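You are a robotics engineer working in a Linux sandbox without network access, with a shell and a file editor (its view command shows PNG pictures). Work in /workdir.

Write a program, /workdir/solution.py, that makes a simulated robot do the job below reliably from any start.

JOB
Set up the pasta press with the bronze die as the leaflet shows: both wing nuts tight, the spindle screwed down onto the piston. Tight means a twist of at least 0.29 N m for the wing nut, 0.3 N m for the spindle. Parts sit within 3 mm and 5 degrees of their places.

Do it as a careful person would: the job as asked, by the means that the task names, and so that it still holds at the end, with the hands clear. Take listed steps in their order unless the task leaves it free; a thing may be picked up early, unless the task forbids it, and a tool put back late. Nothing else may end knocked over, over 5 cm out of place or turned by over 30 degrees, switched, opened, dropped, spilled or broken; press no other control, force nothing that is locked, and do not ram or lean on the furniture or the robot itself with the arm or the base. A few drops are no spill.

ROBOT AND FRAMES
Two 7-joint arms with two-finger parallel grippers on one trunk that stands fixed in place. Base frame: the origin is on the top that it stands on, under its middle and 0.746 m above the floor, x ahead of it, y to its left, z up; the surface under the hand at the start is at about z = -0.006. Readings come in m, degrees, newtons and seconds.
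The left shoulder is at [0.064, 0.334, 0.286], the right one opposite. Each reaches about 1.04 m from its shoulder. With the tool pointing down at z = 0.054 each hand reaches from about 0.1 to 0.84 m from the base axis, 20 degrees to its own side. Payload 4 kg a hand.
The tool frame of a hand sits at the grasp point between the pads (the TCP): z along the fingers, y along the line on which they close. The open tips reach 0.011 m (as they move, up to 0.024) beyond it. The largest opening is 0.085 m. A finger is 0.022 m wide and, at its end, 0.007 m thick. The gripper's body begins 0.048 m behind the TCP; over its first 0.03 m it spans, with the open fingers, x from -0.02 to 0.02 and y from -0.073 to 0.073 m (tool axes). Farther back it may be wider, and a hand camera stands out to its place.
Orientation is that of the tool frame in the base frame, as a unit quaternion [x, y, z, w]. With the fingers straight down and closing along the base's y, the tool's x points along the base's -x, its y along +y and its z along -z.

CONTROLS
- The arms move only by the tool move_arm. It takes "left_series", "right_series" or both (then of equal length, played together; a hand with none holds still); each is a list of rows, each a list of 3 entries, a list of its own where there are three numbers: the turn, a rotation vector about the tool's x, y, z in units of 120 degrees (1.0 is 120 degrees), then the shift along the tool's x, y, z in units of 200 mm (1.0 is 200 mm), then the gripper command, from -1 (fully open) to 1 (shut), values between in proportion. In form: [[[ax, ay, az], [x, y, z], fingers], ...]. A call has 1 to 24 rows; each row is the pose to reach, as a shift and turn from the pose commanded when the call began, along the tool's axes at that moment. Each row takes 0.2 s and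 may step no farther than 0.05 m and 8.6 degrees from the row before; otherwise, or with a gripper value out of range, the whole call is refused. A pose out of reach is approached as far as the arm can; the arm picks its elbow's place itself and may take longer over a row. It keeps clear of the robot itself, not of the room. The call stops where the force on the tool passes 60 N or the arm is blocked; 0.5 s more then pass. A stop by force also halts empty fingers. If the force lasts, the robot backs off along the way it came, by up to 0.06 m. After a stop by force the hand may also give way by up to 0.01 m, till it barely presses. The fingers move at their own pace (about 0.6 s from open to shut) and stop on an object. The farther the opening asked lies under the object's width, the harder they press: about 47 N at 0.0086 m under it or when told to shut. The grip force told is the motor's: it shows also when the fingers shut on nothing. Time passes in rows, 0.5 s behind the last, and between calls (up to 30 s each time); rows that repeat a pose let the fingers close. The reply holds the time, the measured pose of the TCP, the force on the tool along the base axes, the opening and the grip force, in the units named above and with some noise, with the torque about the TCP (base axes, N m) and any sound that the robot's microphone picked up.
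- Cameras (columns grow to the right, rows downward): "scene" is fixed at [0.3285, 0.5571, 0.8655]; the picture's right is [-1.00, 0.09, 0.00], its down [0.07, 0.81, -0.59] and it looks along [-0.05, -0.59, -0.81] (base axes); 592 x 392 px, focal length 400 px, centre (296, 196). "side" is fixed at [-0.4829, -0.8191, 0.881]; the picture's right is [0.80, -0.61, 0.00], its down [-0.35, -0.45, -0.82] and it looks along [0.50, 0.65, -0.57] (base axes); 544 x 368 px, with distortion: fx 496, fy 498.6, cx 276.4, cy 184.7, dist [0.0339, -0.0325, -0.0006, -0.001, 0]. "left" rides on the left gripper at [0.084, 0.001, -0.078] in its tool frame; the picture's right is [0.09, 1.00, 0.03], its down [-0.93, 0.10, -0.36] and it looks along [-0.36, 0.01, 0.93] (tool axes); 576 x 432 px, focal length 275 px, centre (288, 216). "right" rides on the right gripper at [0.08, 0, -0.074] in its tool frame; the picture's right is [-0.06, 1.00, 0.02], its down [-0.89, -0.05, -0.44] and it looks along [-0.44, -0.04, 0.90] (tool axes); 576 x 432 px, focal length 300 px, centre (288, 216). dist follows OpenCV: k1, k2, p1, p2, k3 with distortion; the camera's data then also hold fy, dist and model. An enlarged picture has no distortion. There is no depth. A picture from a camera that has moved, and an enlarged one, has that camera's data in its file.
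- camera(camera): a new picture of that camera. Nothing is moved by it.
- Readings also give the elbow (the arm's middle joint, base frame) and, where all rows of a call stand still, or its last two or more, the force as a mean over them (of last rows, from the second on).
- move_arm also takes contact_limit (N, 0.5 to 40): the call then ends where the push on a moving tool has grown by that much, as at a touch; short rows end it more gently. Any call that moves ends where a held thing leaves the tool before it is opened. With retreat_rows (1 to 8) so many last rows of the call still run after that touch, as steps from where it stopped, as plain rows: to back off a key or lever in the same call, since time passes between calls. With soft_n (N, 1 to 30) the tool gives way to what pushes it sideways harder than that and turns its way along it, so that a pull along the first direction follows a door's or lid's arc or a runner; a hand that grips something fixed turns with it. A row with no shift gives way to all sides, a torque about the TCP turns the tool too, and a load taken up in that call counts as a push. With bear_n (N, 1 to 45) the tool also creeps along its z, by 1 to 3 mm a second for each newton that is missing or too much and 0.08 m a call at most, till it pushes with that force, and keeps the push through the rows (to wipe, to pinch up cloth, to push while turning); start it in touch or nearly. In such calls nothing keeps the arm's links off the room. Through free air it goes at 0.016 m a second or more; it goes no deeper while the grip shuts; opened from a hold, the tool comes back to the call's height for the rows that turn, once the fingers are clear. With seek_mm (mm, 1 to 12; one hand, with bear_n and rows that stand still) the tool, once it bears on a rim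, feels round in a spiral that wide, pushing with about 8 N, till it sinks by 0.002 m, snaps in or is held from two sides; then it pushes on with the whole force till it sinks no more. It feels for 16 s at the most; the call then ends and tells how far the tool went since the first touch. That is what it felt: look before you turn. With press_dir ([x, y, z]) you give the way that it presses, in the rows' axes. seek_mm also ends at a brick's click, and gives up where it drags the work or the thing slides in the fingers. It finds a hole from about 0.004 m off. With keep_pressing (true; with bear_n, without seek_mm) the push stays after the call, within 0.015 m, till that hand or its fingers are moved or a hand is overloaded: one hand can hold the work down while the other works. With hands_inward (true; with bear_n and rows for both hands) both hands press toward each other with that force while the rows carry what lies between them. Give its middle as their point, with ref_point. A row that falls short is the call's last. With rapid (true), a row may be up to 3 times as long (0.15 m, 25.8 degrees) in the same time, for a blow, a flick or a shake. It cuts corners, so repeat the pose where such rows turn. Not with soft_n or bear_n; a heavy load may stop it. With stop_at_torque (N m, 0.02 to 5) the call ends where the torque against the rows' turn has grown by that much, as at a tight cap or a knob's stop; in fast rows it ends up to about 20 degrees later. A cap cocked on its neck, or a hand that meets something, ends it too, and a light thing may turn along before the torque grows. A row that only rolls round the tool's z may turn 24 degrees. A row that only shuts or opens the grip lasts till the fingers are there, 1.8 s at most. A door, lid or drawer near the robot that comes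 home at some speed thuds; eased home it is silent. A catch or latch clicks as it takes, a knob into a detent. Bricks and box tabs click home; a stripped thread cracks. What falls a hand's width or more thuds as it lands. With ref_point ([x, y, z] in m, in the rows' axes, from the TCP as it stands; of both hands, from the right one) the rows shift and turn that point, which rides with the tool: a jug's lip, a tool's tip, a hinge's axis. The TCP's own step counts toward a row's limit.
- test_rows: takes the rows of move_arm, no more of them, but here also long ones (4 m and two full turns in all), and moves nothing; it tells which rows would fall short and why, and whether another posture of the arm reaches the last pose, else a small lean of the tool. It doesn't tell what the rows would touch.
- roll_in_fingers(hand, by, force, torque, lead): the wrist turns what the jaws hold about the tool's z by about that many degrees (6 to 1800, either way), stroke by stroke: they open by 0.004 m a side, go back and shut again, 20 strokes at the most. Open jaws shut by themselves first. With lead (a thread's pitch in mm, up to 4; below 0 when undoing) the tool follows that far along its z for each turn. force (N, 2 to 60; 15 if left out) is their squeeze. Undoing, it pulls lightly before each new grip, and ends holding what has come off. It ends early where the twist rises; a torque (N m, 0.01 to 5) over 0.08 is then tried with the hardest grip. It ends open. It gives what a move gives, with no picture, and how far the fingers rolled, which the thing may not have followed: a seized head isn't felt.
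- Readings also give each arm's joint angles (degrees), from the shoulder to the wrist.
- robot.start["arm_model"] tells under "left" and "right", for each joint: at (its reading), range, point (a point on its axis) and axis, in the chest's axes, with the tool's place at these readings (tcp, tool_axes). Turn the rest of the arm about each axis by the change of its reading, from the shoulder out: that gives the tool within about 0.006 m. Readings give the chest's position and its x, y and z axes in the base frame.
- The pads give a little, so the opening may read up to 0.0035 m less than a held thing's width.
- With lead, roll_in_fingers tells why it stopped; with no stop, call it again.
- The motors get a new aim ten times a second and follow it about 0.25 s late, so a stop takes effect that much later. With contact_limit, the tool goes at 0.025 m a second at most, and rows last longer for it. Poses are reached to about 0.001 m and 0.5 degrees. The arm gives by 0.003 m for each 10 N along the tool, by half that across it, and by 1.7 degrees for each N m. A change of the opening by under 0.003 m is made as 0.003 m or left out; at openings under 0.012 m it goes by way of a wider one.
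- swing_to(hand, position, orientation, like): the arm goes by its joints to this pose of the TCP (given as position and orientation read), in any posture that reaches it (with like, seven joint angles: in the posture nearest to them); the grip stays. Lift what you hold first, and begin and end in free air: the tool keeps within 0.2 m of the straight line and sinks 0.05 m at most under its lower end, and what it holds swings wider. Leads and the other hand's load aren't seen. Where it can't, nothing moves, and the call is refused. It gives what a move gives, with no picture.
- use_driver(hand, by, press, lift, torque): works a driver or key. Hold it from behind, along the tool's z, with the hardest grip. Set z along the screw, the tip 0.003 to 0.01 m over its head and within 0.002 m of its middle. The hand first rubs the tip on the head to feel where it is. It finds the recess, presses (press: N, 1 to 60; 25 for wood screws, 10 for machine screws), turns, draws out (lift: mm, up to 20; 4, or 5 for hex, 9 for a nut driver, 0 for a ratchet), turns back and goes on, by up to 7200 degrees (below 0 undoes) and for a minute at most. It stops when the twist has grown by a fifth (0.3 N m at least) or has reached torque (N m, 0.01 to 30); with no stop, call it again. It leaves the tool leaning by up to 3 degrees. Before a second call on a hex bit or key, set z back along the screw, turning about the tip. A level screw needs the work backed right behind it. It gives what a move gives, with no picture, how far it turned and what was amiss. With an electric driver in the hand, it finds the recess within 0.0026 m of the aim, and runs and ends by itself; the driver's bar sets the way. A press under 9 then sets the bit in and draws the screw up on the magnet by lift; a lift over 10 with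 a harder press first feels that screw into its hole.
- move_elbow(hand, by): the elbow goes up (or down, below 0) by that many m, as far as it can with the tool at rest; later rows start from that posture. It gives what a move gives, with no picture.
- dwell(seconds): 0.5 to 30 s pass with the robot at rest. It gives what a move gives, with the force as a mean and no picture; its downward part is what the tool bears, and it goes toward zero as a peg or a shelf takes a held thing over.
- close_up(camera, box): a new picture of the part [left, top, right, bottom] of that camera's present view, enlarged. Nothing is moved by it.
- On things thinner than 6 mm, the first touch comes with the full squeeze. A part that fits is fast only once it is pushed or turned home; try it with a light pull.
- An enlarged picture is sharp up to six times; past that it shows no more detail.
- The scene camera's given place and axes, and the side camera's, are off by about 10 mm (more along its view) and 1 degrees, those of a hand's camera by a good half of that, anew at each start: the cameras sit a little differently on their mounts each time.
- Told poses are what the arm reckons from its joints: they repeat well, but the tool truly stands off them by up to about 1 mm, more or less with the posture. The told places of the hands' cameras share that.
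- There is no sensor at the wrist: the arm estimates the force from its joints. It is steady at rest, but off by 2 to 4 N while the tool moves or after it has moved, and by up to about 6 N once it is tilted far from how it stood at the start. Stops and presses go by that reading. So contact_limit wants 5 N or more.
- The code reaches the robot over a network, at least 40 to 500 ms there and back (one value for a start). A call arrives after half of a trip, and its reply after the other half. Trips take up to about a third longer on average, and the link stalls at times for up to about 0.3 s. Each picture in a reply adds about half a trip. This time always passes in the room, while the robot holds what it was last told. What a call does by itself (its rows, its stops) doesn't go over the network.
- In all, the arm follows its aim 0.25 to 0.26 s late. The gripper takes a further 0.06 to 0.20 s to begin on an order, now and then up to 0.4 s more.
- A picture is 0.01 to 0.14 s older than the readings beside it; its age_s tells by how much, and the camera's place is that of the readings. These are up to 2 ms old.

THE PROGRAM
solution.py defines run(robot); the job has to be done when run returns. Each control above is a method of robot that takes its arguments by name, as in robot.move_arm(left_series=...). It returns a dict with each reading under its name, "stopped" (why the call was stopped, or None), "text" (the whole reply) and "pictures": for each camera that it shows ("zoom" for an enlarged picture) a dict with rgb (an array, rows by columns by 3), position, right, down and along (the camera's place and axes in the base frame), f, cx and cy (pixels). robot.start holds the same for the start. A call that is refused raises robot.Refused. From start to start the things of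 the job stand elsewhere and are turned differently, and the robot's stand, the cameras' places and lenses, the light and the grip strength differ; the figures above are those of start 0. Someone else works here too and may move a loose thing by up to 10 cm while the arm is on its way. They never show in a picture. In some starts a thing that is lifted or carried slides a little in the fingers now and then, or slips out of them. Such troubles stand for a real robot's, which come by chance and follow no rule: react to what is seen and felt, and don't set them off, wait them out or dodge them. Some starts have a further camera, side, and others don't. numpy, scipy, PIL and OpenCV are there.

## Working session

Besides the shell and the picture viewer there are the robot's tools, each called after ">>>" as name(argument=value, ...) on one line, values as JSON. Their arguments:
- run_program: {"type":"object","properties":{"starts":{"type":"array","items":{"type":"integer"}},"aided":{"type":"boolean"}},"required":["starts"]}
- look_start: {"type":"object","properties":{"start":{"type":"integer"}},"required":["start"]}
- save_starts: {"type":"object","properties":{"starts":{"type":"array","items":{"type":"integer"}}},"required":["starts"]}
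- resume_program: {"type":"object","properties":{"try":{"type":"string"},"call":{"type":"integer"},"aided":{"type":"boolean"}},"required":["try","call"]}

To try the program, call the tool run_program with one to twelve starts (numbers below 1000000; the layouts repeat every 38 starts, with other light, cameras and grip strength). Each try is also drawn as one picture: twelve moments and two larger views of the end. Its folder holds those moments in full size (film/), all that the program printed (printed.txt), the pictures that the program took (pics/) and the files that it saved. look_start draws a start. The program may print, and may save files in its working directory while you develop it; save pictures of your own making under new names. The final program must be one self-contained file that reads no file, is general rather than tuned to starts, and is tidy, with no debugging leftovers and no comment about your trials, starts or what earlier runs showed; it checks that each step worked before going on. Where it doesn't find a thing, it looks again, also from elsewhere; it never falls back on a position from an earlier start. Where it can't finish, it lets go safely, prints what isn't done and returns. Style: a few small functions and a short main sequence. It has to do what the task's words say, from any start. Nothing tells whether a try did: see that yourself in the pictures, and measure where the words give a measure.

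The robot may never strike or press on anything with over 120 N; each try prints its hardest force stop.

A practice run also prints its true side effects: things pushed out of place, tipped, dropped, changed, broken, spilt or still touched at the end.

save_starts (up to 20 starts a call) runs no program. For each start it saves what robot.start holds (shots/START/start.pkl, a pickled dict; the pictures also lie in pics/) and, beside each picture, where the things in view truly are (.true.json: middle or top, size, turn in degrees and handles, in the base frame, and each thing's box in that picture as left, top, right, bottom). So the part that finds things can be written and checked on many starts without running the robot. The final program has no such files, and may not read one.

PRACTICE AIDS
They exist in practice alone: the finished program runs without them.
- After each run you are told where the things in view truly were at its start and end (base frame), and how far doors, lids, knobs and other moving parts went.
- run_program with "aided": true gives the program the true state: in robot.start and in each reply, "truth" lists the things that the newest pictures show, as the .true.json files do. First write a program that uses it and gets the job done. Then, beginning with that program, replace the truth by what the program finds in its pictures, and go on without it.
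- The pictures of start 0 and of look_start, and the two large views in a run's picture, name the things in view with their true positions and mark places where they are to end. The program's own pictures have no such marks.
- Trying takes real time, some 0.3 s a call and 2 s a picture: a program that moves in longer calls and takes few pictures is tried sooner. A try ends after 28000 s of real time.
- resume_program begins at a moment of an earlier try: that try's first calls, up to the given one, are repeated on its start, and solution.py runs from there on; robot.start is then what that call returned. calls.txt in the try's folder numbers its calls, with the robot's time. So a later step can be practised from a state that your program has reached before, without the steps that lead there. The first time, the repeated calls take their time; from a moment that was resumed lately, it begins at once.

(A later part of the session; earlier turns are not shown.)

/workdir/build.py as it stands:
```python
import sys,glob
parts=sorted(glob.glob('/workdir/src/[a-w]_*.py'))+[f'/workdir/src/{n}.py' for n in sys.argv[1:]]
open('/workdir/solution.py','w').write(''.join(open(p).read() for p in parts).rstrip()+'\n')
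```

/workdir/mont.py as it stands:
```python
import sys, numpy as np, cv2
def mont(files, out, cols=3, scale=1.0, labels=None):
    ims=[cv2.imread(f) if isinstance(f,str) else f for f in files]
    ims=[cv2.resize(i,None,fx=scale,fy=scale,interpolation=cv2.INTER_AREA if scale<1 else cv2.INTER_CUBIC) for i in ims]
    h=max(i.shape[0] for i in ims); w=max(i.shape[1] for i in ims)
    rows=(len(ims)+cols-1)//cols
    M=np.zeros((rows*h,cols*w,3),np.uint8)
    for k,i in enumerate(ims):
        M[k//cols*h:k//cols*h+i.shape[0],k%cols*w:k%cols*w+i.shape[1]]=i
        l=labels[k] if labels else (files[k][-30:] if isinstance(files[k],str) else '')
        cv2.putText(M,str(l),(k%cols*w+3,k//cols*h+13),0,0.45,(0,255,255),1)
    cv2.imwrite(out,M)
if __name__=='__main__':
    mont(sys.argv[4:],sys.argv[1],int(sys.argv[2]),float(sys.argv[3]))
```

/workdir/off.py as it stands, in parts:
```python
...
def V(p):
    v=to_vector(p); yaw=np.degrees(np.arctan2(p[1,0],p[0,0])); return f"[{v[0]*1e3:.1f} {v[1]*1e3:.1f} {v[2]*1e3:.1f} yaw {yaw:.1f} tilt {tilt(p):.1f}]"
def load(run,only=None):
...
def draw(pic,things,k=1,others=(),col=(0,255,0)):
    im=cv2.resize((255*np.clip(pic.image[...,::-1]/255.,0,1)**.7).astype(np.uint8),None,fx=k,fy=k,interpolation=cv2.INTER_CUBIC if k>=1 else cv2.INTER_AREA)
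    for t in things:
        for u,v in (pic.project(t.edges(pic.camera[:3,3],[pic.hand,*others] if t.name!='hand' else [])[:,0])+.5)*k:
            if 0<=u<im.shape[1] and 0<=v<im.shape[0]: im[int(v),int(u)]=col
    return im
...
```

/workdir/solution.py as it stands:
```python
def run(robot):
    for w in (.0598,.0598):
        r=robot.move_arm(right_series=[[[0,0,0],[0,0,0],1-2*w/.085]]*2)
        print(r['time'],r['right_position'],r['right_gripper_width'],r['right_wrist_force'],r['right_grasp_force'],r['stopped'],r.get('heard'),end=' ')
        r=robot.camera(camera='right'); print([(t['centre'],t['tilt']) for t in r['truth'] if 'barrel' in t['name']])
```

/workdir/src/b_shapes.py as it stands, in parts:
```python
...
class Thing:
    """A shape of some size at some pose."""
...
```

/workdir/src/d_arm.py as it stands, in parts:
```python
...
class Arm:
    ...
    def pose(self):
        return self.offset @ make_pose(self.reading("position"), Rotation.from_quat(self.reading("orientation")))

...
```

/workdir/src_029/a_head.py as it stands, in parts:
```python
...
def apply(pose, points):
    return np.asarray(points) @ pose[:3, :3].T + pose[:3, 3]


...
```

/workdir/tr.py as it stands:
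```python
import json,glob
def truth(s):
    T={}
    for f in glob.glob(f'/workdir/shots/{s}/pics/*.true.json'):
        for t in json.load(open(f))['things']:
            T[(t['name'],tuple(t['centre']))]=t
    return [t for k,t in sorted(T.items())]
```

>>> resume_program(try="043_start45", call=219, aided=true)

```text
start 45: the program ran to its end; ended at 284 s after 4 calls; force stops 0; side effects: none; picture: runs/050_start45/film.png
truly, at the start (base frame, m): bronze die middle [0.225, 0.227, 0.001], turned -72.0 degrees; loaded barrel middle [0.166, 0.327, 0.03], turned -172.0 degrees; piston middle [0.451, 0.298, 0.011], turned -70.0 degrees; yoke middle [0.152, -0.083, 0.008], turned 9.0 degrees; wing nut middle [0.296, -0.256, 0.037], turned -51.0 degrees; wing nut middle [0.279, -0.302, 0.037], turned -48.0 degrees; spindle middle [0.399, -0.033, 0.004], turned 60.0 degrees; leaflet middle [0.602, 0.032, 0.134], turned -95.0 degrees; parts block middle [0.288, -0.252, 0.014], turned -101.0 degrees; flour bag middle [0.629, -0.361, 0.089]; steel ribbon die middle [0.393, 0.215, 0.001], turned -39.0 degrees
truly, at the end (base frame, m): bronze die middle [0.28, 0.053, 0.052], turned -101.0 degrees; loaded barrel middle [0.149, 0.035, 0.021], turned 9.0 degrees; piston middle [0.451, 0.298, 0.011], turned -70.0 degrees; yoke middle [0.152, -0.089, 0.008], turned 7.0 degrees; wing nut middle [0.296, -0.256, 0.037], turned -51.0 degrees; wing nut middle [0.279, -0.302, 0.037], turned -48.0 degrees; spindle middle [0.399, -0.033, 0.004], turned 60.0 degrees; steel ribbon die middle [0.393, 0.215, 0.001], turned -39.0 degrees; leaflet middle [0.602, 0.032, 0.134], turned -95.0 degrees; parts block middle [0.288, -0.252, 0.014], turned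 -101.0 degrees
283.1 [0.2798, 0.0514, 0.1207] 0.0605 [0.5, 1.8, 0.4] 0.1 None None [([0.147, -0.019, 0.021], 92)]
284.2 [0.2797, 0.0513, 0.1205] 0.0605 [0.7, 1.9, 0.3] 0.0 None None [([0.149, 0.034, 0.021], 92)]
```

```bash
cd /workdir; sed -i 's/(.0598,.0598)/(.0427,.0427,.0598,.0598)/' solution.py
```

```text
(no output)
```

>>> resume_program(try="043_start45", call=219, aided=true)

```text
start 45: the program ran to its end; ended at 287 s after 8 calls; force stops 0; side effects: the hand isn't clear of press barrel; picture: runs/051_start45/film.png
truly, at the start (base frame, m): bronze die middle [0.225, 0.227, 0.001], turned -72.0 degrees; loaded barrel middle [0.166, 0.327, 0.03], turned -172.0 degrees; piston middle [0.451, 0.298, 0.011], turned -70.0 degrees; yoke middle [0.152, -0.083, 0.008], turned 9.0 degrees; wing nut middle [0.296, -0.256, 0.037], turned -51.0 degrees; wing nut middle [0.279, -0.302, 0.037], turned -48.0 degrees; spindle middle [0.399, -0.033, 0.004], turned 60.0 degrees; leaflet middle [0.602, 0.032, 0.134], turned -95.0 degrees; parts block middle [0.288, -0.252, 0.014], turned -101.0 degrees; flour bag middle [0.629, -0.361, 0.089]; steel ribbon die middle [0.393, 0.215, 0.001], turned -39.0 degrees
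truly, at the end (base frame, m): bronze die middle [0.279, 0.05, 0.049], turned -108.0 degrees; loaded barrel middle [0.279, 0.05, 0.083], turned 77.0 degrees; piston middle [0.451, 0.298, 0.011], turned -70.0 degrees; yoke middle [0.152, -0.083, 0.008], turned 9.0 degrees; wing nut middle [0.296, -0.256, 0.037], turned -51.0 degrees; wing nut middle [0.279, -0.302, 0.037], turned -48.0 degrees; spindle middle [0.399, -0.033, 0.004], turned 60.0 degrees; steel ribbon die middle [0.393, 0.215, 0.001], turned -39.0 degrees; leaflet middle [0.602, 0.032, 0.134], turned -95.0 degrees; parts block middle [0.288, -0.252, 0.014], turned -101.0 degrees
282.9 [0.2797, 0.0513, 0.1206] 0.0518 [0.7, 2.1, -2.0] 37.7 None None [([0.279, 0.05, 0.083], 0)]
284.0 [0.2797, 0.0513, 0.1206] 0.0518 [0.9, 2.0, -2.2] 37.4 None None [([0.279, 0.05, 0.083], 0)]
285.3 [0.2797, 0.0514, 0.1206] 0.0605 [1.0, 1.6, 0.8] 0.0 None None [([0.279, 0.05, 0.083], 0)]
286.4 [0.2797, 0.0513, 0.1205] 0.0605 [0.8, 1.5, 0.9] 0.1 None None [([0.279, 0.05, 0.083], 0)]
```

```bash
cd /workdir; python3 build.py dev; cat pl.py; cat > /tmp/m.py <<'E'
import sys; sys.path.insert(0,'/workdir')
from off import *
ims=[]
for run in ('043_start46','040_start4','043_start49'):
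    arms,P=load(run,[24,25]); S=load.D['snap']; s=S[min(S)]
    for a,r in zip(('left','right'),s['arms']): arms[a].camera_error=r[0]
    L=[Thing(*t) for t in s['loose']]; b=[t for t in L if t.name=='block'][0]
    q=fit(b,P[24:26],[.003,.003,.001,0,0,4],.004); print(run,q,V(b.pose),[apply(inv(b.frame),t.pose[:3,3]).round(1) for t in L if 'nut' in t.name])
    ims+=[draw(P[k],[b],1.1) for k in (24,25)]
mont(ims,'v/a.png',2,1,[str(i) for i in range(6)])
E
python3 /tmp/m.py
```

```text
"""offline planner test: pl.py SEED(0 = true places) layouts..."""
from off import *
import off,re
from multiprocessing import Pool
N={'bronze die':'bronze die','loaded barrel':'barrel','parts block':'block','piston':'piston','spindle':'spindle','steel ribbon die':'steel die','wing nut':'wing nut','yoke':'yoke'}
ST={s:v[0] for s,v in pickle.load(open('cal.pkl','rb')).items()}; LF={}; SP={}
for f in sorted(glob.glob('runs/*/printed.txt')):
    s=int(re.search(r'start(\d+)',f)[1])%38; best=0
    for l in open(f):
        if m:=re.match(r'\s+fit#5 stand p.*q=([\d.]+) \[(.*?) yaw (.*?) tilt',l): ST[s]=shift(*np.array(m[2].split(),float)/1e3)@turn('z',float(m[3]))
class Fake:
    class Refused(Exception): pass
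    def __init__(s): s.start=pickle.load(open('shots/0/start.pkl','rb'))
    def test_rows(s,**k): return {'text':''}
LOGS=[]
def put(arm,p): arm.reply=dict(arm.reply); arm.reply[arm.side+'_position']=p[:3,3]; arm.reply[arm.side+'_orientation']=Rotation.from_matrix(p[:3,:3]).as_quat(); arm.last_aim=p; arm.reply[arm.side+'_gripper_width']=arm.grip+.01*bool(arm.load)
def run_(arm,poses,**k):
    if len(poses)>8 and not k:
        bodies=[hand_shape(arm.opening if arm.load else arm.grip)]+[arm.load]*bool(arm.load)
        g=min((gap(b.at(p@b.pose),[o]),o.name) for p in poses[3:] for b in bodies for o in B.obstacles()); bad=sum(not arm.reaches(p) for p in poses)
        if g[0]<.008 or bad: LOGS.append(f"(fly {g[0]*1e3:.0f} {g[1]} unreach {bad})")
    put(arm,poses[-1])
Arm.run=run_; Arm.swing=lambda a,p:put(a,p); Arm.sight=lambda *a:None; Bench.refit=Bench.locate=lambda *a:True; off.check_load=lambda *a:True
def seize_(t,g):
    a=g.arm; a.grip=g.width-.01; a.load=t.at(inv(g.pose)); put(a,t.pose@g.pose)
    LOGS.append(f"{a.side[0]}{180-tilt(t.pose@g.pose):.0f}"+(f"w{g.width*1e3:.0f}" if t.name=='yoke' else ''))
off.seize=seize_
_pd=put_down
def pd(b,a,g): LOGS.append(f"->{g[0,3]*100:.0f},{g[1,3]*100:.0f}"+(f'T{tilt(g):.0f}' if tilt(g)>1 else '')); _pd(b,a,g); b.loose[-1].pose=g@inv(resting(b.loose[-1],22)) if 1<tilt(g)<45 else g@inv(resting(b.loose[-1],107.5))@resting(b.loose[-1],85.5) if abs(tilt(g)-107.5)<1 else g
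off.put_down=pd
def make(s):
    b=Bench(Fake()); T=truth(s); blk=[t for t in T if t['name']=='parts block'][0]; size=blk['size'][0]/.19; z=blk['foot_top_z'][0]
    b.stand=Thing('stand',ST[s].copy(),size); b.stand.pose[2,3]=z
    lf=[t for t in T if t['name']=='leaflet'][0]; L=Thing('leaflet',turn('z',lf['yaw']+90),lf['size'][0]/.4); c=Thing('leaflet',size=L.size).middle()
    L.pose=shift(*lf['centre'][:2],z)@L.pose@shift(-c[0],-c[1]); b.fixed=[b.stand,L]
    for t in T:
        if t['name'] in N:
            th=Thing(N[t['name']],shift(*t['centre'][:2],t['foot_top_z'][0])@turn('z',t['yaw']),size)
            if t['tilt']>20: th.pose=shift(*t['centre'])@turn('zx',t['yaw'],85.5)@shift(z=-.045*size)
            b.loose.append(th)
    for a in b.arms: a.swing(b.rest(a))
    return b
def one(a):
    global B
    seed,s=a; B=b=make(s); rng=np.random.default_rng(seed*100+s); out=[]; t0=time.time()
    for name,side in [('bronze die',0),('barrel',0),('piston',0),('yoke',0),('wing nut',1),('wing nut',-1),('spindle',0)]:
        LOGS.clear(); th=b.named(name)[0]
        for k in range(50*(seed>0)):
            an=rng.uniform(0,6.3); d=rng.uniform(.05,.1); m=th.middle(); n=th.at(shift(d*np.cos(an),d*np.sin(an),(b.stand.pose-th.pose)[2,3]*(name=='wing nut'))@shift(*m)@turn('z',rng.uniform(-20,20))@shift(*-m)@th.pose)
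            if seed>=100 and name in FALLEN: n.pose=shift(*n.middle()[:2],b.stand.pose[2,3])@turn('z',rng.uniform(0,360))@resting(n,rng.choice(FALLEN[name]))@turn('z',rng.uniform(-19,19)*(name=='wing nut'))
            if gap(n,b.others(th))>.02 and gap(n,[Thing("trunk")])>.02 and n.middle()[0]>.03: th.pose=n.pose; break
        level,dip,spins=SEATS[name]; goals=[b.stand.spot(ROD_SPACING*side,0,level)@turn('z',x) for x in spins]; m=th.middle()
        try:
            arm,goal=take(b,name,goals); hover(b,arm,shift(z=(dip+4)*MM)@goal); p=let_go(arm); p.pose=goal; b.built.append(p)
        except Trouble as e: LOGS.append(f'FAIL@{m[0]*1e3:.0f},{m[1]*1e3:.0f} {str(e)[-12:]}'); [b.loose.append(let_go(a)) for a in b.arms if a.load]; th=b.named(name)[0]; b.loose.remove(th); th.pose=goals[0]; b.built.append(th)
        out.append(name[:2]+':'+' '.join(LOGS))
    return f"{seed}/{s} {time.time()-t0:.0f}s "+' | '.join(out)
if __name__=='__main__':
    jobs=[(int(k),int(s)) for k in sys.argv[1].split(',') for s in (sys.argv[2:] or sorted(ST))]
    for r in Pool(2).imap(one,jobs): print(r,flush=True)
043_start46 0.9036161918212906 [187.9 -310.7 -1.0 yaw 95.9 tilt 0.0] [array([-19. ,  12.8,  32.9]), array([-71.4,  10.7,  33.6])]
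040_start4 0.9157647964892154 [379.7 -185.8 -3.3 yaw 108.1 tilt 0.0] [array([-10.5,   0.7,  34.3]), array([-68.6,  17.1,  34.6])]
043_start49 0.9247507028960371 [471.1 -212.0 -5.0 yaw 106.6 tilt 0.0] [array([14. , -0.8, 35.4]), array([-51.7, -14.7,  34.6])]
```

View /workdir/v/a.png

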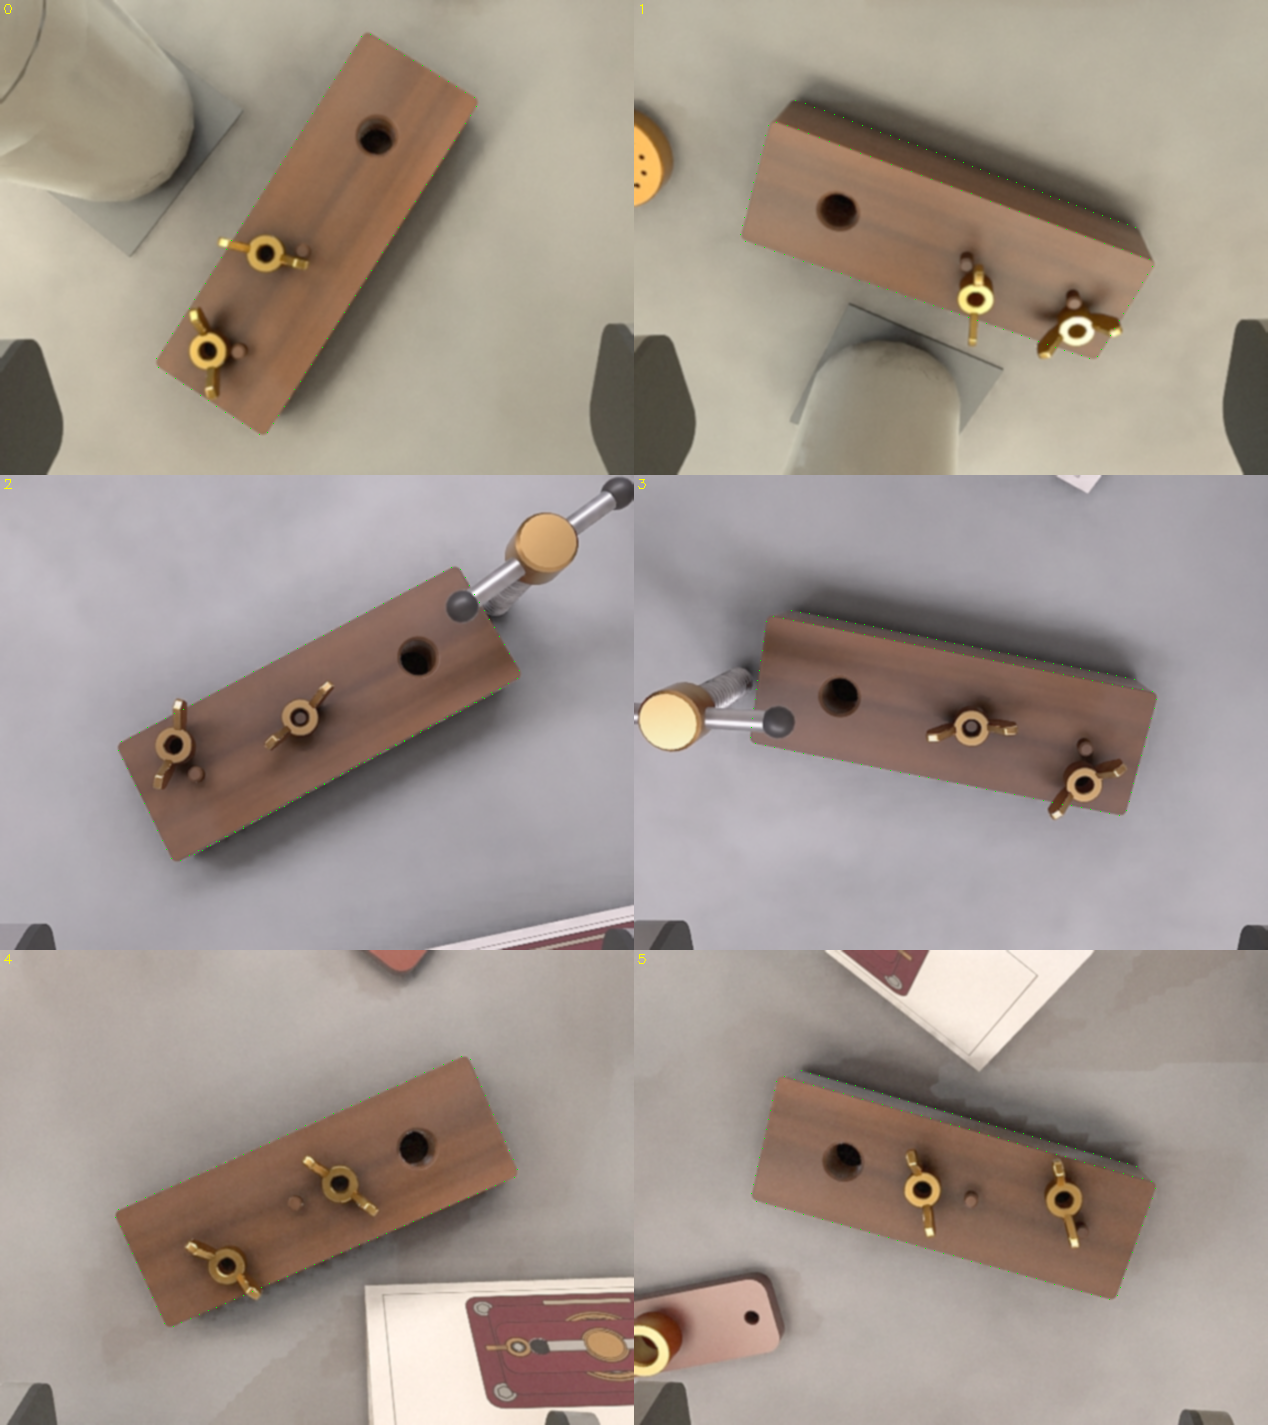

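```bash
cd /workdir && wc -l src/*.py && cat build.py
```

```text
   85 src/a_head.py
  181 src/b_shapes.py
  228 src/c_vision.py
  189 src/d_arm.py
   86 src/dev.py
  239 src/e_bench.py
  258 src/f_handling.py
  226 src/g_job.py
   18 src/x_exp.py
   32 src/x_jump.py
    5 src/x_res.py
    3 src/x_state.py
   18 src/x_topple.py
 1568 total
import sys,glob
parts=sorted(glob.glob('/workdir/src/[a-w]_*.py'))+[f'/workdir/src/{n}.py' for n in sys.argv[1:]]
open('/workdir/solution.py','w').write(''.join(open(p).read() for p in parts).rstrip()+'\n')
```

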